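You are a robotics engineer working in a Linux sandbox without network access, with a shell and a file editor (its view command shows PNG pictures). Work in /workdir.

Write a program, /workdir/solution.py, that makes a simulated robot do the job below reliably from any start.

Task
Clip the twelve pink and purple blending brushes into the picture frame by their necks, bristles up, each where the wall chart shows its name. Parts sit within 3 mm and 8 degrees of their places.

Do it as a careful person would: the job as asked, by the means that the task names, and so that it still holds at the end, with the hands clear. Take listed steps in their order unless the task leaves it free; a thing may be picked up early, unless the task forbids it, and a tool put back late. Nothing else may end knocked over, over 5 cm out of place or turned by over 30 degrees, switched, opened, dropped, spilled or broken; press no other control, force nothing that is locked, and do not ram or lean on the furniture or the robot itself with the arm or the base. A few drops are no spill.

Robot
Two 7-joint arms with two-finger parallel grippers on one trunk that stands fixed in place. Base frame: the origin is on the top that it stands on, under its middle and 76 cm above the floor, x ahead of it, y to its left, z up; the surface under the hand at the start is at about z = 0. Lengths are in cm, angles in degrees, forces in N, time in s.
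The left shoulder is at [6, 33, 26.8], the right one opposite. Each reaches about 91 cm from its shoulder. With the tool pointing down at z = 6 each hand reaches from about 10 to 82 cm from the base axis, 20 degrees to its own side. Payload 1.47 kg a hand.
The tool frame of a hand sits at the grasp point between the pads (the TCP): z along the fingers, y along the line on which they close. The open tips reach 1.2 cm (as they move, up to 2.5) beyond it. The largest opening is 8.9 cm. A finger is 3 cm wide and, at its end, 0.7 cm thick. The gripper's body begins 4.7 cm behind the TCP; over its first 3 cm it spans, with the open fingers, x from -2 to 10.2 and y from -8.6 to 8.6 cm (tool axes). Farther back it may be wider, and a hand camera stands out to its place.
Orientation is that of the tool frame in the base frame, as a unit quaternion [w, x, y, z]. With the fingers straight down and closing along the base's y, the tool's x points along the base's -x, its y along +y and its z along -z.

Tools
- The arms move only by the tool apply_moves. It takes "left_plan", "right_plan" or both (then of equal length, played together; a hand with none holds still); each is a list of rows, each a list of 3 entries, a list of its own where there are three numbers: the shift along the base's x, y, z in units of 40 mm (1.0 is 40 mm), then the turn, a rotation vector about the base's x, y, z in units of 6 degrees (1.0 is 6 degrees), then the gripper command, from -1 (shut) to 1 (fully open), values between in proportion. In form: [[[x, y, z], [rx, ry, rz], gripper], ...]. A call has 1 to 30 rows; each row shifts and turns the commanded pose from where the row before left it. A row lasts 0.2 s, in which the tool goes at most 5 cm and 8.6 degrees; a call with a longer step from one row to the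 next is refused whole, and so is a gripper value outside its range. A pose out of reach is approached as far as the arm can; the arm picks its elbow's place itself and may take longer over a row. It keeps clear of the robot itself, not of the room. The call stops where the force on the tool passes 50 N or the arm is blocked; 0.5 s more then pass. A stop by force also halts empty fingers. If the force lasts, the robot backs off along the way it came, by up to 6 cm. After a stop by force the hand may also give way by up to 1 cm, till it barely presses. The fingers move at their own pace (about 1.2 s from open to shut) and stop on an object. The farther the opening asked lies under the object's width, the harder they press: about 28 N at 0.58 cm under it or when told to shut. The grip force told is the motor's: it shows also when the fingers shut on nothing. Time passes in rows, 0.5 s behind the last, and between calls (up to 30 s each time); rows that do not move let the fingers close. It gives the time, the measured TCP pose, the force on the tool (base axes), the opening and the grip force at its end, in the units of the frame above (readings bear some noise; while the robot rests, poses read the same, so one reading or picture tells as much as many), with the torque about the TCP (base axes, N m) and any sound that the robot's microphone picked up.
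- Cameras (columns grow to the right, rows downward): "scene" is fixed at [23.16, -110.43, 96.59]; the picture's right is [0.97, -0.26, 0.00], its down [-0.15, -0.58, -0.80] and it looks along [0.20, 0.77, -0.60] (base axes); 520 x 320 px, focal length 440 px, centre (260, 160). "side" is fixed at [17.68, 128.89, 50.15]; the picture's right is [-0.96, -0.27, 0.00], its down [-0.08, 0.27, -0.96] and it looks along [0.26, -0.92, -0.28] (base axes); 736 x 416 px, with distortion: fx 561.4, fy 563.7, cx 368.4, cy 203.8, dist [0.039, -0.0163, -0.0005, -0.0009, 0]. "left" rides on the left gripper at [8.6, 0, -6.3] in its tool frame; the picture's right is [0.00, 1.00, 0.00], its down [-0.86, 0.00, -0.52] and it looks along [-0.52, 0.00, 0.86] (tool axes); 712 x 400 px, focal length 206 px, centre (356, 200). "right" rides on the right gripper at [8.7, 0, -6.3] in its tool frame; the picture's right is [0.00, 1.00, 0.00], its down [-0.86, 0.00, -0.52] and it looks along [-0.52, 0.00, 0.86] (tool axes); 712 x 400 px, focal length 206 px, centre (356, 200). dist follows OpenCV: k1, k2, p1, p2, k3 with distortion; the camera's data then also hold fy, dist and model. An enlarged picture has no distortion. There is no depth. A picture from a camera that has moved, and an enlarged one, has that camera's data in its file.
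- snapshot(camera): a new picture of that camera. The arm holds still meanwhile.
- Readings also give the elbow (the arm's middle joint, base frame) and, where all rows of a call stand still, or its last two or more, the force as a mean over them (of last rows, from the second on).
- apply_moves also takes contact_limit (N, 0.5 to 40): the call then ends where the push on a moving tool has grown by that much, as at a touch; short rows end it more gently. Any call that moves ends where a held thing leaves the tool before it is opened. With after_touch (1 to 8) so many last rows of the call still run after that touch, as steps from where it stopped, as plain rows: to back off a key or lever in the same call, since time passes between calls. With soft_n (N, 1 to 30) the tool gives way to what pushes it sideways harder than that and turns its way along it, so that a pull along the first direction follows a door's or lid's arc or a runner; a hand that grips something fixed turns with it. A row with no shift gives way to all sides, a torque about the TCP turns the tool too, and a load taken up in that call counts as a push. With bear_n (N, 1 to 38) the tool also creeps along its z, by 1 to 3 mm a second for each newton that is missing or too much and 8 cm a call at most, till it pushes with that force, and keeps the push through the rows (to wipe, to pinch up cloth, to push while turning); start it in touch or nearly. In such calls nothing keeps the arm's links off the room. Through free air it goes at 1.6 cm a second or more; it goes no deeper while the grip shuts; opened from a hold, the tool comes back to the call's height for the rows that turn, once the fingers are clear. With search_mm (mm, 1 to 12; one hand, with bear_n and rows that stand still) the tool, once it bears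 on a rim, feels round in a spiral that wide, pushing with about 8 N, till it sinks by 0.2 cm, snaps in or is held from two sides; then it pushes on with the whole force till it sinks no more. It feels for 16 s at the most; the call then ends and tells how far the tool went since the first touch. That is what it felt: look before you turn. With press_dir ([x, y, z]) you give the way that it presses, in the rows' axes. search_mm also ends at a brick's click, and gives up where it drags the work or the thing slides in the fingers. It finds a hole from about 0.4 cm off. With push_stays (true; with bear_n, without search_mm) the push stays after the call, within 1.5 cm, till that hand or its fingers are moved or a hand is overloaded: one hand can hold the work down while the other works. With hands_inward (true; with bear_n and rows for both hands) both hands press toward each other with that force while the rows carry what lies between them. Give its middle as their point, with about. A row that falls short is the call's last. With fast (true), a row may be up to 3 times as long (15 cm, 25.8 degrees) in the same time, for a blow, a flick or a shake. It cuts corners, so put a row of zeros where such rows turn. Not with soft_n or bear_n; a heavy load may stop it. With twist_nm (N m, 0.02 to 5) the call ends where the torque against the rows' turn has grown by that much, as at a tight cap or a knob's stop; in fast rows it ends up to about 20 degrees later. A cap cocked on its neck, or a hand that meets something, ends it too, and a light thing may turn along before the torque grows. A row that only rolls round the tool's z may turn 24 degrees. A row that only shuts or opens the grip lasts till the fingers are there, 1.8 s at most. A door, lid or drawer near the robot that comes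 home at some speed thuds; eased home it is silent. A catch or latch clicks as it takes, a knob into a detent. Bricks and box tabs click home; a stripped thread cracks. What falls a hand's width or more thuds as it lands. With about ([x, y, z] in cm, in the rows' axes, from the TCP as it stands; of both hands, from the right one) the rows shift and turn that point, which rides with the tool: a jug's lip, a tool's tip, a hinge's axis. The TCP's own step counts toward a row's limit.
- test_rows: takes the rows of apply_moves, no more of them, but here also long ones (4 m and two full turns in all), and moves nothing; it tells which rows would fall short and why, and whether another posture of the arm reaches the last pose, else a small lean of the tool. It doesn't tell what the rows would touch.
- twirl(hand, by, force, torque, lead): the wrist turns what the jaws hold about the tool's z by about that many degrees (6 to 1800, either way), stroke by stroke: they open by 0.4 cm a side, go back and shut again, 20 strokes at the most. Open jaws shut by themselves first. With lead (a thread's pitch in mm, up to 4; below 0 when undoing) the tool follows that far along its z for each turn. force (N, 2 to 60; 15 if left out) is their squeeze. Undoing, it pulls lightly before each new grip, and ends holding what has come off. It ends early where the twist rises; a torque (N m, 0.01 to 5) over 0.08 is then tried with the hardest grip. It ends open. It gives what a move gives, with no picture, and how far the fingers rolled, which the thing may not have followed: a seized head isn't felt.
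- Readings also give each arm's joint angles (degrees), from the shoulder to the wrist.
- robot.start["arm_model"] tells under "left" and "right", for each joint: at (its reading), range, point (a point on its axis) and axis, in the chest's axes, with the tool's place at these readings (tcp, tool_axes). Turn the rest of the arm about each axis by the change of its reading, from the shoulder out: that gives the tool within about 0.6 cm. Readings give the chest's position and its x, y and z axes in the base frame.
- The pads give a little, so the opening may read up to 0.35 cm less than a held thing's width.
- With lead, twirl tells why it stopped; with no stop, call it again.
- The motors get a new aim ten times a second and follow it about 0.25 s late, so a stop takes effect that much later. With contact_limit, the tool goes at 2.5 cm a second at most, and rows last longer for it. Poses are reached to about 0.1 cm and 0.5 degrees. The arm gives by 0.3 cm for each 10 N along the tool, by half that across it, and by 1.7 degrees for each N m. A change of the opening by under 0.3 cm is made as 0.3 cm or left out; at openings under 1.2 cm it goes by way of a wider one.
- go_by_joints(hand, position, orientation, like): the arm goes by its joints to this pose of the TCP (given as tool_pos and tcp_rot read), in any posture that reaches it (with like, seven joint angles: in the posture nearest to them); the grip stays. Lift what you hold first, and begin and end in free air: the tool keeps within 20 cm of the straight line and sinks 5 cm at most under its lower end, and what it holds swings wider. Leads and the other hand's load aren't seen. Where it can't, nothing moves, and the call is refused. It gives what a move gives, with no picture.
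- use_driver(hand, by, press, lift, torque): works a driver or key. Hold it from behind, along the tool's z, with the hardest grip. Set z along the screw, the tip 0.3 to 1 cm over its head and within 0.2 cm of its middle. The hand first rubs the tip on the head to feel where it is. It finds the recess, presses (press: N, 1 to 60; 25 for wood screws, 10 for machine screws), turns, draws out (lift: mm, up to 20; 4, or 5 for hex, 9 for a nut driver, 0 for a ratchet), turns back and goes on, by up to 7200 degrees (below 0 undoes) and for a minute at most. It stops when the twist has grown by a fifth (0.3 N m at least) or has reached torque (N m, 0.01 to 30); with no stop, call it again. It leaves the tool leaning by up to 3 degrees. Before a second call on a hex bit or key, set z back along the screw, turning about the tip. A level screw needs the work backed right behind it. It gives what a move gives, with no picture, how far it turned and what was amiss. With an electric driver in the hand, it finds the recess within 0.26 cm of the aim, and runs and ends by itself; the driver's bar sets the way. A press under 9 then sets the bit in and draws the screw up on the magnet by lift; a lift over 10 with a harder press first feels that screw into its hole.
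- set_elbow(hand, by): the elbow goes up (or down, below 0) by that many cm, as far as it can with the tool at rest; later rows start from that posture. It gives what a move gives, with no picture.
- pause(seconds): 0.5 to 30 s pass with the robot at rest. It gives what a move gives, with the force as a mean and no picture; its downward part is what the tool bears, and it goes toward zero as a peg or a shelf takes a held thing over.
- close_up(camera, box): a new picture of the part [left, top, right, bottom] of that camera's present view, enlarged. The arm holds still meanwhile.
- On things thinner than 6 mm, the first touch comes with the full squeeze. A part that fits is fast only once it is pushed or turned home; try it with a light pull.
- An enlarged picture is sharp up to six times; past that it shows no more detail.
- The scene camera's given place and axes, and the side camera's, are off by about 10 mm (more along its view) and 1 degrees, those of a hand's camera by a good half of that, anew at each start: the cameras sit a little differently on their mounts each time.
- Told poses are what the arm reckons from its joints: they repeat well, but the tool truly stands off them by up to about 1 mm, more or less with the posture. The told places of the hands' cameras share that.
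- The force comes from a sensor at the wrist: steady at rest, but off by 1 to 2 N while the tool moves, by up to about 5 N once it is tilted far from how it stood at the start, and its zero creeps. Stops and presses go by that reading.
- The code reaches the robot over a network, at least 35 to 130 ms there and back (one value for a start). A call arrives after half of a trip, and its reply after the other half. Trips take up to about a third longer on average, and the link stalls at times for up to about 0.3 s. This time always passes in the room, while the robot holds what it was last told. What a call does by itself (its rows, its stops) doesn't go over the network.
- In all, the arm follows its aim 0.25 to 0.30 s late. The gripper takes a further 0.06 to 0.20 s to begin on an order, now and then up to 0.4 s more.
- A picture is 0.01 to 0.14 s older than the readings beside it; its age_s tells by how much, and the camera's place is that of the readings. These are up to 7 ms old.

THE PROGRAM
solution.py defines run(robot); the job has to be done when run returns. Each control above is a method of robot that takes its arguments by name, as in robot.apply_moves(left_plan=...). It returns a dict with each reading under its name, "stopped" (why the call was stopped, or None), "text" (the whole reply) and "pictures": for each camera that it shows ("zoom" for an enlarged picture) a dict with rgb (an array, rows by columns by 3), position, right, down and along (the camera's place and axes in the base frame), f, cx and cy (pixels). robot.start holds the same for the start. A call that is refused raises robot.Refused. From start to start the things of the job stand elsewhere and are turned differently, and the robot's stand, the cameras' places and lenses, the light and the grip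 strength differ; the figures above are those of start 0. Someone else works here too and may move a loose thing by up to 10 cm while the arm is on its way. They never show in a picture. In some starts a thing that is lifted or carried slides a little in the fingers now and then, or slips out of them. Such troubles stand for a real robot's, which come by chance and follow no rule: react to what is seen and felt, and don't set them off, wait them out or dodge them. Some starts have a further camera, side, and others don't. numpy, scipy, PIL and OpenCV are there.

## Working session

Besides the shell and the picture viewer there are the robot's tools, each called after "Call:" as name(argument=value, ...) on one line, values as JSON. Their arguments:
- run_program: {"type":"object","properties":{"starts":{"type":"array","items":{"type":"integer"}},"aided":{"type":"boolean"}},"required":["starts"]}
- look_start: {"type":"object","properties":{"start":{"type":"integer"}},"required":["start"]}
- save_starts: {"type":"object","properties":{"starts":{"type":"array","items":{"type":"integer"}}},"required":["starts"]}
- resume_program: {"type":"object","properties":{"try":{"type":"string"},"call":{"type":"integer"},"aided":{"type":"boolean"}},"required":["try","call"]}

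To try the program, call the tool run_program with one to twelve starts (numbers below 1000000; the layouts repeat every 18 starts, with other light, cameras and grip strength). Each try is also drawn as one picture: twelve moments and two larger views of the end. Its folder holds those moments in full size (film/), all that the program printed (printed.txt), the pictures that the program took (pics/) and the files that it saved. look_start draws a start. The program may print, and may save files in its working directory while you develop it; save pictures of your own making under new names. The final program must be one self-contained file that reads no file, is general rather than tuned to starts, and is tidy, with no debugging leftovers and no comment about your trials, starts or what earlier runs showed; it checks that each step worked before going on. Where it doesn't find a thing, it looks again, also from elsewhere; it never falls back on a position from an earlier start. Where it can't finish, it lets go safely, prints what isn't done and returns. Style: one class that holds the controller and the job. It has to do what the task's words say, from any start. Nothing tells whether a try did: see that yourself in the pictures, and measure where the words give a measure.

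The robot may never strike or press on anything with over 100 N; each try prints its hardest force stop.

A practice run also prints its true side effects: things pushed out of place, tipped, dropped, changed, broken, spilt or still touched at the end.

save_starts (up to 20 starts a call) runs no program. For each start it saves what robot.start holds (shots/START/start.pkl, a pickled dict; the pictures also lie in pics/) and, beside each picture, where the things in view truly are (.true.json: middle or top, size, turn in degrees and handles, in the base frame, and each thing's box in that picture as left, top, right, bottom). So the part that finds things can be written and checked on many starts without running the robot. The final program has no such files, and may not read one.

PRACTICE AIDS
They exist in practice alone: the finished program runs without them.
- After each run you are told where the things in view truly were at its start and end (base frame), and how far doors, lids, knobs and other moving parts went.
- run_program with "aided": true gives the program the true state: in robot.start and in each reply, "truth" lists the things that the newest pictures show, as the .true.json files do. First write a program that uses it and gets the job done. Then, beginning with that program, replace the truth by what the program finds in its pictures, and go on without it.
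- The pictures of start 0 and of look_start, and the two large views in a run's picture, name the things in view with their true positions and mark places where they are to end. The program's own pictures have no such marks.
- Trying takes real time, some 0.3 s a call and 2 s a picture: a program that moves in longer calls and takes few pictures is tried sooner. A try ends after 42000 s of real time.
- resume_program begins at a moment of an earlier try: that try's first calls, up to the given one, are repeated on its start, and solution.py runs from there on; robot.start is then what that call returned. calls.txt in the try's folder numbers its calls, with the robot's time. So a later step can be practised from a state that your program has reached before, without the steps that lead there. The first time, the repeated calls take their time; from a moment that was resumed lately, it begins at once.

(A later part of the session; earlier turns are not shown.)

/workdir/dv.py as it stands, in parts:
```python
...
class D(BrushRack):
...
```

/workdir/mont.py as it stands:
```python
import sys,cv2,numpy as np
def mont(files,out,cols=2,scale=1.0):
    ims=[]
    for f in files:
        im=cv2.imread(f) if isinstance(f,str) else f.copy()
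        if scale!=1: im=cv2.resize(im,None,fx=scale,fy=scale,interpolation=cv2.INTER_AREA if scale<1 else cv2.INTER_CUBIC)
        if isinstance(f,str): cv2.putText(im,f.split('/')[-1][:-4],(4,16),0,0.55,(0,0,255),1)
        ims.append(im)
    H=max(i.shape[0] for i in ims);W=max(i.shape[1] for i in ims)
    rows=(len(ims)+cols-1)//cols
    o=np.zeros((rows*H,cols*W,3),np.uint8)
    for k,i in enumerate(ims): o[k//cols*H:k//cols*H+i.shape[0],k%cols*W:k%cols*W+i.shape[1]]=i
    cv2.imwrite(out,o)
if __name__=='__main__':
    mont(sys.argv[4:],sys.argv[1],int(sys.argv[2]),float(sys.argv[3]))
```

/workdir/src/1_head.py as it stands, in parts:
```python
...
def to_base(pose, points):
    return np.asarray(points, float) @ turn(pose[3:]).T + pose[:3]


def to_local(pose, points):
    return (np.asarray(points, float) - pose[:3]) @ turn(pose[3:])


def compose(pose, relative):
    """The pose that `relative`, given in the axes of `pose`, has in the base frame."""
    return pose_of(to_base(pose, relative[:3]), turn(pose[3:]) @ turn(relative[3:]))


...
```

View /workdir/tmp/m.png

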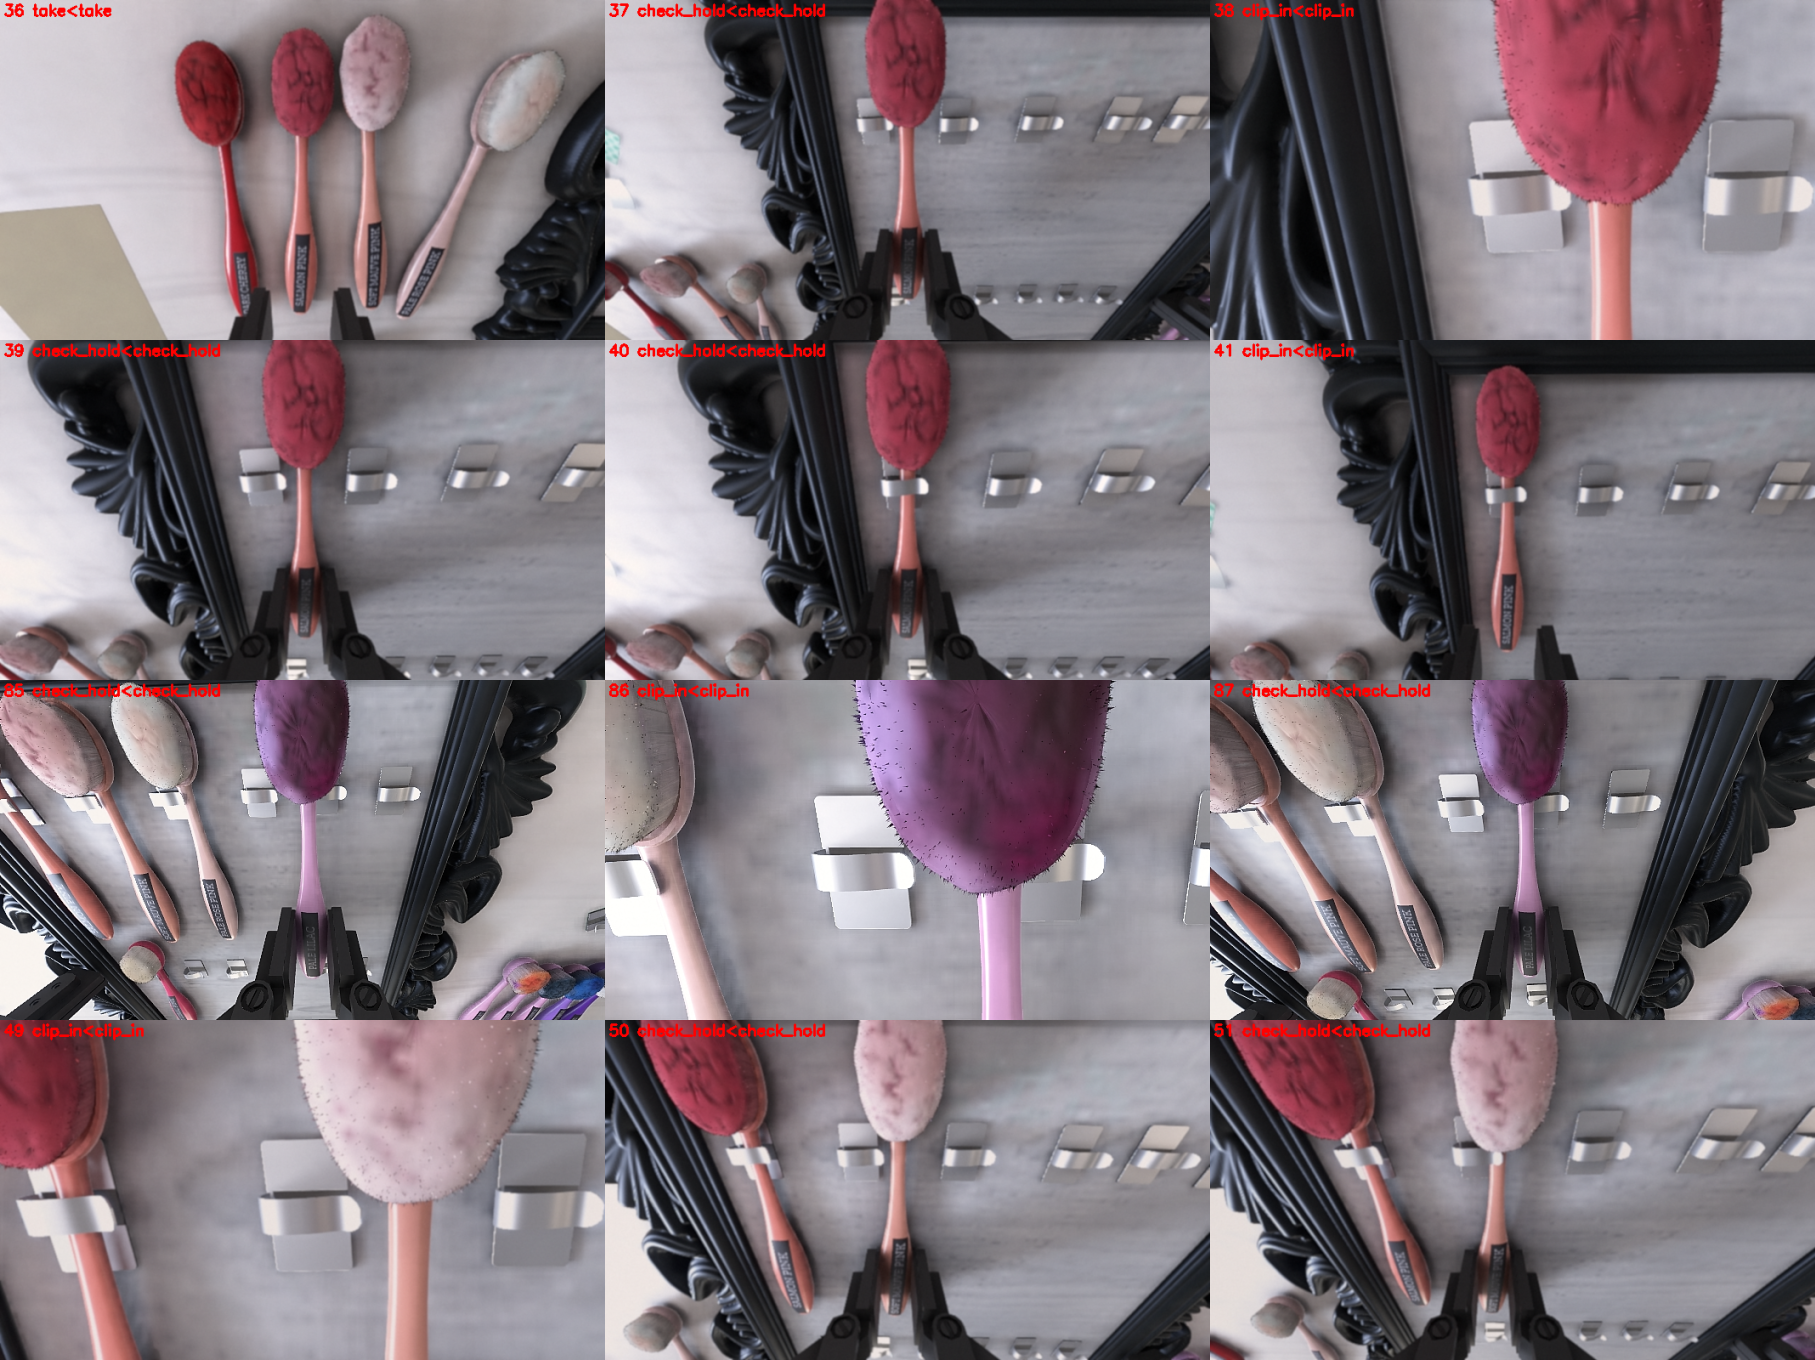

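```bash
cd /workdir && python - <<'E'
from dv import *
s=D('016_start20'); prev=None
for v in s.V:
    if v['carried'] is None: prev=None; continue
    if 'check_hold' not in v['tag']: continue
    tool=v['tool']; p=compose(tool,v['carried']['held'])
    T=[t for t in v['truth'] if t['name']=='blending brush']
    t=min(T,key=lambda t:np.linalg.norm(np.array(t['centre'])-to_base(p,[0,0,1.2])))
    c=to_local(tool,t['centre']); key=tuple(np.round(v['carried']['pose'],2))
    if key!=prev: print(); print(v['k'],end=': ')
    prev=key
    print(f"[{c[0]:.1f} {c[2]:.2f} t{t['tilt']} p{tool[4]:.0f}]",end=' ')
print()
for k in (167,168,208,209,249,250,289):
    v=s.V[k]; print(k,v['tag'],[(t['centre'],t['yaw'],t['tilt'],t['size'],t['foot_top_z']) for t in v['truth'] if t['name']=='blending brush' and (t['tilt']>5)])
E
python dv.py 016_start20 3 0.85 167-168 208-209 249-250
```

```text
37: [-3.3 -1.55 t0 p0] [-3.4 -1.45 t0 p-0] [-3.3 -1.44 t0 p-1] 
44: [-3.0 -1.54 t0 p0] [-2.8 -1.53 t4 p-3] 
48: [-3.6 -1.52 t0 p-0] [-3.7 -1.49 t1 p-0] [-3.5 -1.05 t3 p-7] 
59: [-3.4 -1.46 t0 p0] [-3.4 -1.44 t2 p-2] [-3.4 -1.47 t2 p-2] 
65: [-3.5 -1.51 t0 p-0] [-3.5 -1.57 t0 p0] [-3.4 -1.14 t3 p-5] 
72: [5.7 -1.52 t0 p-0] 
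75: [-3.4 -1.46 t0 p-0] [-3.3 -1.52 t2 p1] [-3.4 -1.49 t1 p1] 
82: [1.2 -1.46 t0 p0] 
85: [-3.3 -1.48 t4 p0] [-3.4 -1.43 t4 p1] [-3.3 -1.49 t5 p-3] [-3.4 -1.47 t5 p-3] [-3.4 -1.27 t4 p-4] 
93: [-3.5 -1.51 t0 p-0] [-3.4 -1.53 t3 p-4] [-3.4 -1.50 t3 p-3] [-3.5 -1.35 t3 p-4] 
100: [-3.3 -1.64 t0 p-0] [-3.3 -1.48 t1 p-3] [-3.2 -1.47 t2 p-3] 
106: [-3.3 -1.48 t0 p-0] [-3.3 -1.46 t3 p2] 
110: [-3.4 -1.47 t2 p-0] [-3.4 -1.43 t3 p-2] [-3.4 -1.46 t4 p-3] [-3.4 -1.38 t3 p-3] [-3.4 -1.43 t3 p-3] [-3.4 -1.41 t2 p-3] [-3.4 -1.36 t3 p-4] [-3.5 -1.34 t3 p-4] 
121: [-3.1 -1.57 t0 p0] [-3.3 -1.51 t3 p-3] [-3.2 -1.52 t3 p-3] 
127: [-3.4 -1.45 t0 p0] [-3.4 -1.36 t1 p-1] [-3.4 -1.45 t1 p-1] 
133: [-3.3 -1.50 t0 p0] [-3.3 -1.39 t1 p-0] [-3.3 -1.49 t3 p-4] 
139: [-3.4 -1.48 t0 p-0] [-3.4 -1.44 t1 p0] [-3.4 -1.50 t1 p0] 
145: [-3.4 -1.49 t7 p-0] [-3.4 -1.40 t6 p-2] [-3.4 -1.46 t4 p-2] 
151: [-3.4 -1.54 t0 p-0] [-3.3 -1.49 t0 p-0] [-3.4 -1.53 t0 p-0] 
157: [-3.3 -1.57 t0 p0] [-3.4 -1.45 t0 p-0] [-3.3 -1.49 t4 p3] 
163: [-3.3 -1.54 t4 p0] [-3.3 -1.54 t4 p2] 
171: [-2.9 -1.61 t0 p0] [-2.8 -1.29 t3 p-1] [-2.8 -0.87 t1 p-8] 
178: [-3.4 -1.49 t16 p-1] [-3.4 -1.47 t16 p-1] [-3.4 -1.45 t1 p-0] 
184: [-3.4 -1.60 t16 p-1] [-3.4 -1.49 t16 p-1] [-3.4 -1.51 t0 p-1] 
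190: [-3.4 -1.53 t16 p-1] [-3.4 -1.46 t18 p-2] [-3.4 -1.39 t0 p-1] 
196: [-3.4 -1.57 t16 p-1] [-3.4 -1.42 t16 p-1] [-3.4 -1.32 t1 p-3] 
202: [-3.4 -1.49 t16 p-1] [-3.4 -1.27 t16 p-1] [-3.4 -1.33 t1 p-1] 
228: [1.2 -1.59 t0 p20] 
231: [-3.4 -1.48 t0 p0] [-3.5 -1.48 t0 p0] [-3.5 -1.46 t0 p0] 
238: [-3.3 -1.49 t0 p0] [-3.3 -1.43 t3 p4] 
242: [-3.4 -1.39 t0 p-0] [-3.4 -1.34 t1 p1] [-3.3 -1.42 t1 p0] 
269: [-3.5 -1.53 t0 p-0] [-3.4 -1.55 t0 p-0] [-3.4 -1.48 t1 p-0] 
276: [-5.8 -1.62 t0 p0] 
279: [-3.3 -1.48 t10 p-1] [-3.3 -1.40 t12 p-2] [-3.3 -1.09 t2 p-5] 
285: [-3.4 -1.50 t12 p-2] [-3.3 -1.39 t13 p-1] [-3.3 -1.41 t3 p-1] 
167 look_at<look_around []
168 look_around<g []
208 look_at<look_around [([52.0, -15.0, 0.6], 3.0, 173, [14.9, 2.4, 2.4], [-1.5, 2.6])]
209 look_around<g [([52.0, -15.0, 0.6], 3.0, 173, [14.9, 2.4, 2.4], [-1.5, 2.6])]
249 look_at<look_around [([52.0, -15.1, 0.6], 3.0, 173, [14.9, 2.4, 2.4], [-1.5, 2.6]), ([36.2, -34.4, 0.8], 6.0, 130, [14.9, 2.3, 2.4], [-1.4, 3.1])]
250 look_around<g [([52.0, -15.1, 0.6], 3.0, 173, [14.9, 2.4, 2.4], [-1.5, 2.6]), ([36.2, -34.4, 0.8], 6.0, 130, [14.9, 2.3, 2.4], [-1.4, 3.1])]
289 clip_in<clip_in [([52.1, -15.1, 0.6], 3.0, 173, [14.9, 2.4, 2.4], [-1.5, 2.6]), ([36.2, -34.4, 0.8], 6.0, 130, [14.9, 2.3, 2.4], [-1.4, 3.1])]
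```

View /workdir/tmp/m.png

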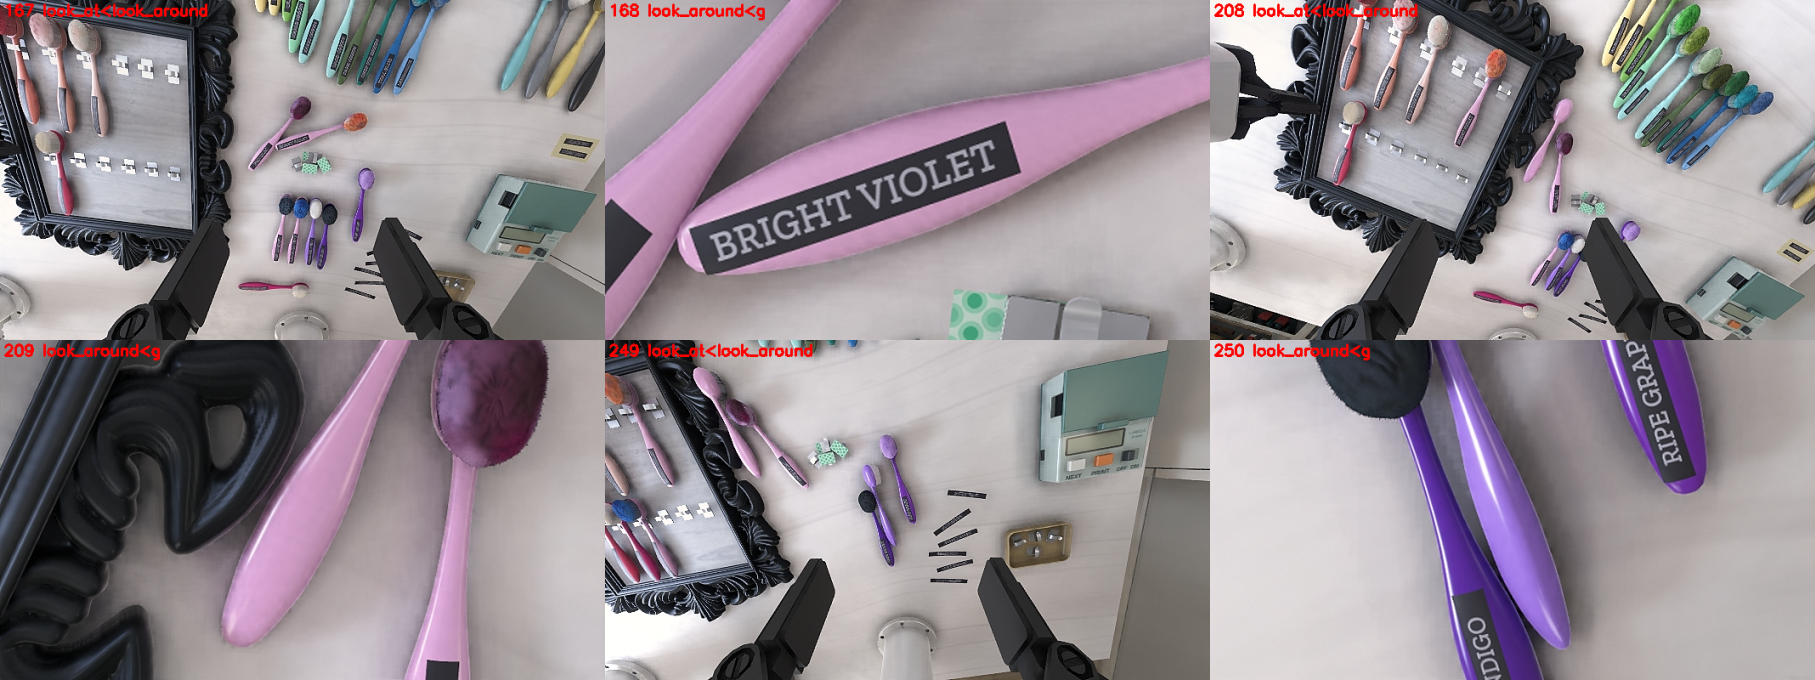

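```bash
cd /workdir; ls; wc -l src/*; cat src/1_head.py src/2_control.py
```

```text
base.txt
build.py
cal1.py
det1.py
det2.py
dev_base.py
dv.py
geo.py
mod1.py
mont.py
pics
runs
shots
show.py
solution.py
src
start0
t1.py
t2.py
t3.py
tmp
tv.py
  158 src/1_head.py
  129 src/2_control.py
  276 src/3_vision.py
  180 src/4_reading.py
  125 src/5_job.py
  262 src/6_handling.py
   82 src/dev_tail.py
    1 src/trace.txt
 1213 total
"""Clips twelve labelled blending brushes into a picture frame, in the order of the wall chart.

Lengths are in cm and angles in degrees. A pose is [x, y, z, yaw, pitch, roll]. A brush's own x runs
from its middle toward its head, its z up from what it lies on. A tool with no pitch or roll points
straight down, with its camera behind it.
"""
from itertools import product
from types import SimpleNamespace

import cv2
import numpy as np
from scipy.interpolate import PchipInterpolator
from scipy.optimize import least_squares, linear_sum_assignment
from scipy.spatial.transform import Rotation

SIDE = {'left': 1, 'right': -1}
OTHER = {'left': 'right', 'right': 'left'}
DOWN = np.diag([-1.0, 1.0, -1.0])
WIDE_OPEN = 8.88
FINGER_TIP = 2.5          # how far nearly shut fingers reach past the TCP
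FINGER_THICKNESS = 0.75
TIP_HEIGHT = 0.17         # height of the fingertips above what a brush lies on when it is taken
PICTURE = np.array([712, 400])
CAMERA_PLACE = np.array([8.65, 0, -6.3])
CAMERA_AXES = np.array([[0, 1, 0], [-0.856, 0, -0.517], [-0.517, 0, 0.856]]).T
CRUISE = 12.0             # heights of the TCP for an empty hand, for carrying and for a change of posture
CARRY = 8.0
HIGH = 21.0
LETTER = 16               # height in pixels at which lettering is compared

# Sections of handle and neck: place along the brush, half width, half thickness, height of the middle.
HANDLE = np.array([
    [-7.46, 0.00, 0.00, 0.68], [-7.38, 0.29, 0.13, 0.67], [-7.15, 0.47, 0.24, 0.65], [-6.5, 0.70, 0.38, 0.61],
    [-5.5, 0.87, 0.53, 0.59], [-4.25, 0.95, 0.59, 0.58], [-3.0, 0.92, 0.58, 0.58], [-2.0, 0.79, 0.50, 0.58],
    [-1.0, 0.61, 0.40, 0.58], [0.0, 0.44, 0.31, 0.58], [1.2, 0.33, 0.25, 0.58], [2.4, 0.28, 0.24, 0.58],
    [3.6, 0.30, 0.25, 0.57]])
# Sections of the head: height, half length, half width.
HEAD = np.array([
    [0.00, 0.00, 0.00], [0.05, 0.85, 0.55], [0.26, 1.48, 0.92], [0.56, 1.73, 1.13], [0.77, 1.84, 1.17],
    [1.00, 1.79, 1.15], [1.23, 1.68, 1.12], [1.84, 1.72, 1.16], [2.20, 1.42, 0.96], [2.44, 0.00, 0.00]])
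HEAD_MIDDLE = 5.62
BRUSH_AXIS = 0.58         # height of a lying brush's middle line
NECK = 3.0                # the place along the brush that sits in the clip
GRIP = -3.5               # the place along the brush where it is held for clipping

LYING = np.array([1, 1, 0, 10, 0, 0])     # how far a fit may move a brush that lies flat
HELD = np.array([0.5, 0.3, 0.15, 2, 2, 2])    # and one that is held

# Grasps: the place along the brush, and the yaw and pitch of the tool against it. The first ones serve for clipping.
CLIPPING_GRASPS = [(GRIP, 180, 0), (GRIP - 0.5, 180, 0), (GRIP + 0.5, 180, 0)]
GRASPS = CLIPPING_GRASPS + list(product([1.0, 1.8, 0.0, -1.5, -4.2, -6.0, HEAD_MIDDLE], [180, 0], [0, 20, -20, 35, 50]))

# Poses of the left hand for calibrating its camera, mirrored for the right one: x, y, z, yaw, pitch.
SURVEY = [(32, 28, 22, 180, 31), (30, 28, 20, 180, 0), (28, 26, 16, 180, -25), (28, 26, 12, 180, 15),
          (32, 28, 16, 110, 0), (36, 26, 18, -105, 10)]

FRAME_INSIDE = (30.5, 25.4)
BACKING = 0.9             # height of the frame's backing
RIM = 2.0                 # height of the frame's rim
RIM_WIDTH = 6.5
PLATE = 1.07              # height of a clip's plate
MOUTH = -1.65             # where the neck comes down, across from the middle of a clip's plate
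SEAT = 0.22               # where the neck sits in the clip
HOLD_DOWN = 18            # newtons with which the frame is held


def wrap(angle):
    return (angle + 180) % 360 - 180


def difference(pose, other):
    return np.r_[pose[:3] - other[:3], wrap(pose[3:] - other[3:])]


def turn(angles):
    return Rotation.from_euler('ZYX', angles, degrees=True).as_matrix()


def pose_of(position, matrix):
    return np.r_[position, Rotation.from_matrix(matrix).as_euler('ZYX', degrees=True)]


def to_base(pose, points):
    return np.asarray(points, float) @ turn(pose[3:]).T + pose[:3]


def to_local(pose, points):
    return (np.asarray(points, float) - pose[:3]) @ turn(pose[3:])


def compose(pose, relative):
    """The pose that `relative`, given in the axes of `pose`, has in the base frame."""
    return pose_of(to_base(pose, relative[:3]), turn(pose[3:]) @ turn(relative[3:]))


def invert(pose):
    return pose_of(to_local(pose, [0, 0, 0]), turn(pose[3:]).T)


def raised(pose, height):
    return np.r_[pose[:2], height, pose[3:]]


def backed(tool, distance):
    """A tool's pose drawn back along its fingers."""
    return np.r_[to_base(tool, [0, 0, distance]), tool[3:]]


def grid(xs, ys, z):
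    """Points of a level plane, with rows along x and columns along y."""
    return np.stack(np.broadcast_arrays(np.asarray(xs, float)[:, None], np.asarray(ys, float)[None], z), -1)


def corners(xs, ys, zs):
    return np.array(list(product(xs, ys, zs)), float)


def unit(vectors):
    return vectors / np.maximum(np.linalg.norm(vectors, axis=-1, keepdims=True), 1e-9)


def half_width(along):
    head = 1.17 * np.sqrt(np.maximum(1 - ((along - HEAD_MIDDLE) / 1.85) ** 2, 0))
    return np.maximum(np.interp(along, HANDLE[:, 0], HANDLE[:, 1], 0, 0), head)


def rim_height(points):
    """The height of the frame above its backing at these points, which are given in its axes."""
    out = (np.abs(points[..., :2]) - np.array(FRAME_INSIDE) / 2).max(-1)
    return np.interp(out, [-0.1, 0, 1.6], [0, 0.35, RIM - BACKING])


def around(pose, length=7.9, width=1.6):
    """The corners of a box that holds a brush at this pose."""
    return to_base(pose, corners([-length, length], [-width, width], [0, 2.5]))


def brush_surface():
    """Points, normals and edges of a mesh of the brush in its own axes."""
    ring = np.linspace(0, 2 * np.pi, 32, endpoint=False)
    cos, sin = np.cos(ring), np.sin(ring)
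    a = PchipInterpolator(np.arange(len(HANDLE)), HANDLE)(np.linspace(0.1, len(HANDLE) - 1, 60)).T[..., None]
    b = PchipInterpolator(np.arange(len(HEAD)), HEAD)(np.linspace(0.1, len(HEAD) - 1.1, 19)).T[..., None]
    parts = [np.stack(np.broadcast_arrays(a[0], a[1] * cos, a[3] + a[2] * sin), -1),
             np.stack(np.broadcast_arrays(HEAD_MIDDLE + b[1] * cos, b[2] * sin, b[0]), -1)]
    points = np.vstack(parts)
    normals = np.vstack([np.cross(np.roll(p, -1, 1) - np.roll(p, 1, 1), np.gradient(p, axis=0)) for p in parts])
    index = np.arange(points.size // 3).reshape(-1, len(ring))
    rings = np.delete(index[:-1], len(parts[0]) - 1, 0).ravel()
    edges = np.r_[np.c_[index.ravel(), np.roll(index, -1, 1).ravel()], np.c_[rings, rings + len(ring)]]
    return points.reshape(-1, 3), unit(normals).reshape(-1, 3), edges


SURFACE, NORMALS, EDGES = brush_surface()
CELL = 0.2                # the map of the table: its step and its points
TABLE = grid(np.arange(5, 80, CELL), np.arange(-65, 65, CELL), 1.2)


class BrushRack:
    """The controller of both arms and the job that they do."""

    def __init__(self, robot):
        self.robot = robot
        self.now = dict(robot.start)
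        self.grip = {hand: WIDE_OPEN for hand in SIDE}
        self.mount = {hand: np.zeros(6) for hand in SIDE}
        self.cells = []           # what the chart shows for each clip
        self.frame = None         # pose of the frame's inside
        self.clips = []           # places of the clips in the frame's axes, in the chart's order
        self.free = None          # map of the distance to the nearest thing on the table
        self.brushes = []         # the brushes that lie loose
        self.clipped = {}         # the brushes that sit in their clips, by clip
        self.last_seen = {}       # where the brush for each clip was last
        self.carried = None       # the brush in hand
        self.holder = None        # the hand that holds the frame down, and where

    # ---------------------------------------------------------------- moving

    def call(self, name, **arguments):
        reply = getattr(self.robot, name)(**arguments)
        self.now.update(reply)
        return reply

    def pose(self, hand):
        w, x, y, z = self.now[hand + '_tcp_rot']
        return pose_of(self.now[hand + '_tool_pos'], Rotation.from_quat([x, y, z, w]).as_matrix() @ DOWN)

    def row(self, hand, shift=(0, 0, 0), spin=(0, 0, 0)):
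        return [[float(v) / 4 for v in shift], [float(v) / 6 for v in spin], 2 * self.grip[hand] / WIDE_OPEN - 1]

    def rows(self, hand, poses, stride, swing):
        """Rows that lead through these poses in steps of at most `stride` cm and `swing` degrees."""
        rows, here = [], self.pose(hand)
        for goal in poses:
            change = difference(goal, here)
            count = int(np.ceil(max(np.linalg.norm(change[:3]) / stride, np.abs(change[3:]).sum() / swing, 1e-6)))
            for _ in range(count):
                after = here + change / count
                spin = Rotation.from_matrix(turn(after[3:]) @ turn(here[3:]).T).as_rotvec(degrees=True)
                rows.append(self.row(hand, after[:3] - here[:3], spin))
                here = after
        return rows

    def move(self, hand, *poses, stride=4.0, **options):
        """Goes through these poses. False if the hand was stopped or fell short."""
        rows = self.rows(hand, poses, stride, 8.0)
        for first in range(0, len(rows), 30):
            if self.call('apply_moves', **{hand + '_plan': rows[first:first + 30]}, **options)['stopped']:
                return False
        miss = np.abs(difference(poses[-1], self.pose(hand)))
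        return miss[:3].max() < 0.6 and miss[3:].max() < 3

    def reaches(self, hand, *poses):
        return 'fall short' not in self.robot.test_rows(**{hand + '_plan': self.rows(hand, poses, 25, 45)})['text']

    def set_grip(self, hand, opening):
        self.grip[hand] = float(np.clip(opening, 0, WIDE_OPEN))
        self.call('apply_moves', **{hand + '_plan': [self.row(hand)]})
        return self.now[hand + '_opening']

    def rise(self, hand, height):
        pose = self.pose(hand)
        return pose[2] > height - 0.3 or self.move(hand, raised(pose, height), stride=2.5)

    def shoulder(self, hand):
        return np.array(self.robot.start['arm_model'][hand]['point'][0][:2])

    def bearing(self, hand, place):
        x, y = place[:2] - self.shoulder(hand)
        return np.degrees(np.arctan2(y, x))

    def joint_sense(self, hand):
        return np.sign(self.robot.start['arm_model'][hand]['axis'][0][2])

    def route(self, hand, goal, height):
        """Poses that lead up to `height`, across and down to the goal, turning the way that the wrist allows."""
        start, end = (raised(pose, max(pose[2], height)) for pose in (self.pose(hand), goal))
        change, sense = difference(end, start), self.joint_sense(hand)
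        wrist = self.now[hand + '_joint angles'][6] + sense * (
            self.bearing(hand, end) - self.bearing(hand, start) - change[3])
        if abs(wrist) > 185:
            change[3] += 360 * sense * np.sign(wrist)
        return [start, start + change / 2, end, goal]

    def travel(self, hand, goal, height=CRUISE):
        """Goes to a pose over the top of what lies on the table, if need be in another posture of the arm."""
        route = self.route(hand, goal, height)
        if self.reaches(hand, *route):
            return self.move(hand, *route)
        bearing, sense = self.bearing(hand, goal), self.joint_sense(hand)
        upright = [sense * bearing, -10, 0, 130, 0, 60, np.clip(wrap(sense * (bearing - goal[3]) - 180), -170, 170)]
        x, y, z, w = Rotation.from_matrix(turn(goal[3:]) @ DOWN).as_quat().tolist()
        try:
            self.rise(hand, HIGH)
            self.call('go_by_joints', hand=hand, position=raised(goal, max(goal[2], HIGH))[:3].tolist(),
                      orientation=[w, x, y, z], like=[float(angle) for angle in upright])
        except self.robot.Refused:
            return False
        return self.reaches(hand, goal) and self.move(hand, goal)

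    def park(self, hand):
        """Takes an empty hand out of the other's way."""
        self.release_frame(hand)
        place = np.r_[self.shoulder(hand) + [27, 14 * SIDE[hand]], HIGH]
        if np.linalg.norm(self.pose(hand)[:3] - place) > 2:
            self.travel(hand, np.r_[place, self.bearing(hand, place) + 180, 0, 0])

    def make_room(self, hand, place):
        """Frees this hand for work at a place, and takes the other one away if it is near."""
        self.release_frame(hand)
        other = OTHER[hand]
        if SIDE[other] * (self.pose(other)[1] - place[1]) < (22 if self.holder else 30):
            self.park(other)

    def look_at(self, hand, place, height):
        """A picture of a place from about this far above it; None if the hand can't get there."""
        self.make_room(hand, place)
        if self.carried is None:
            self.grip[hand] = WIDE_OPEN
        bearing, distance = self.bearing(hand, place), np.linalg.norm(place[:2] - self.shoulder(hand))
        reach = np.clip(distance, 31, 62)
        angles = [bearing + 180, 15 - np.degrees(np.arctan2(reach - distance, height)), 0]
        camera = np.r_[self.shoulder(hand), height] + turn([bearing, 0, 0]) @ [reach, 0, 0]
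        if self.travel(hand, np.r_[camera - turn(angles) @ DOWN @ CAMERA_PLACE, angles]):
            return self.snapshot(hand)
        return None
```

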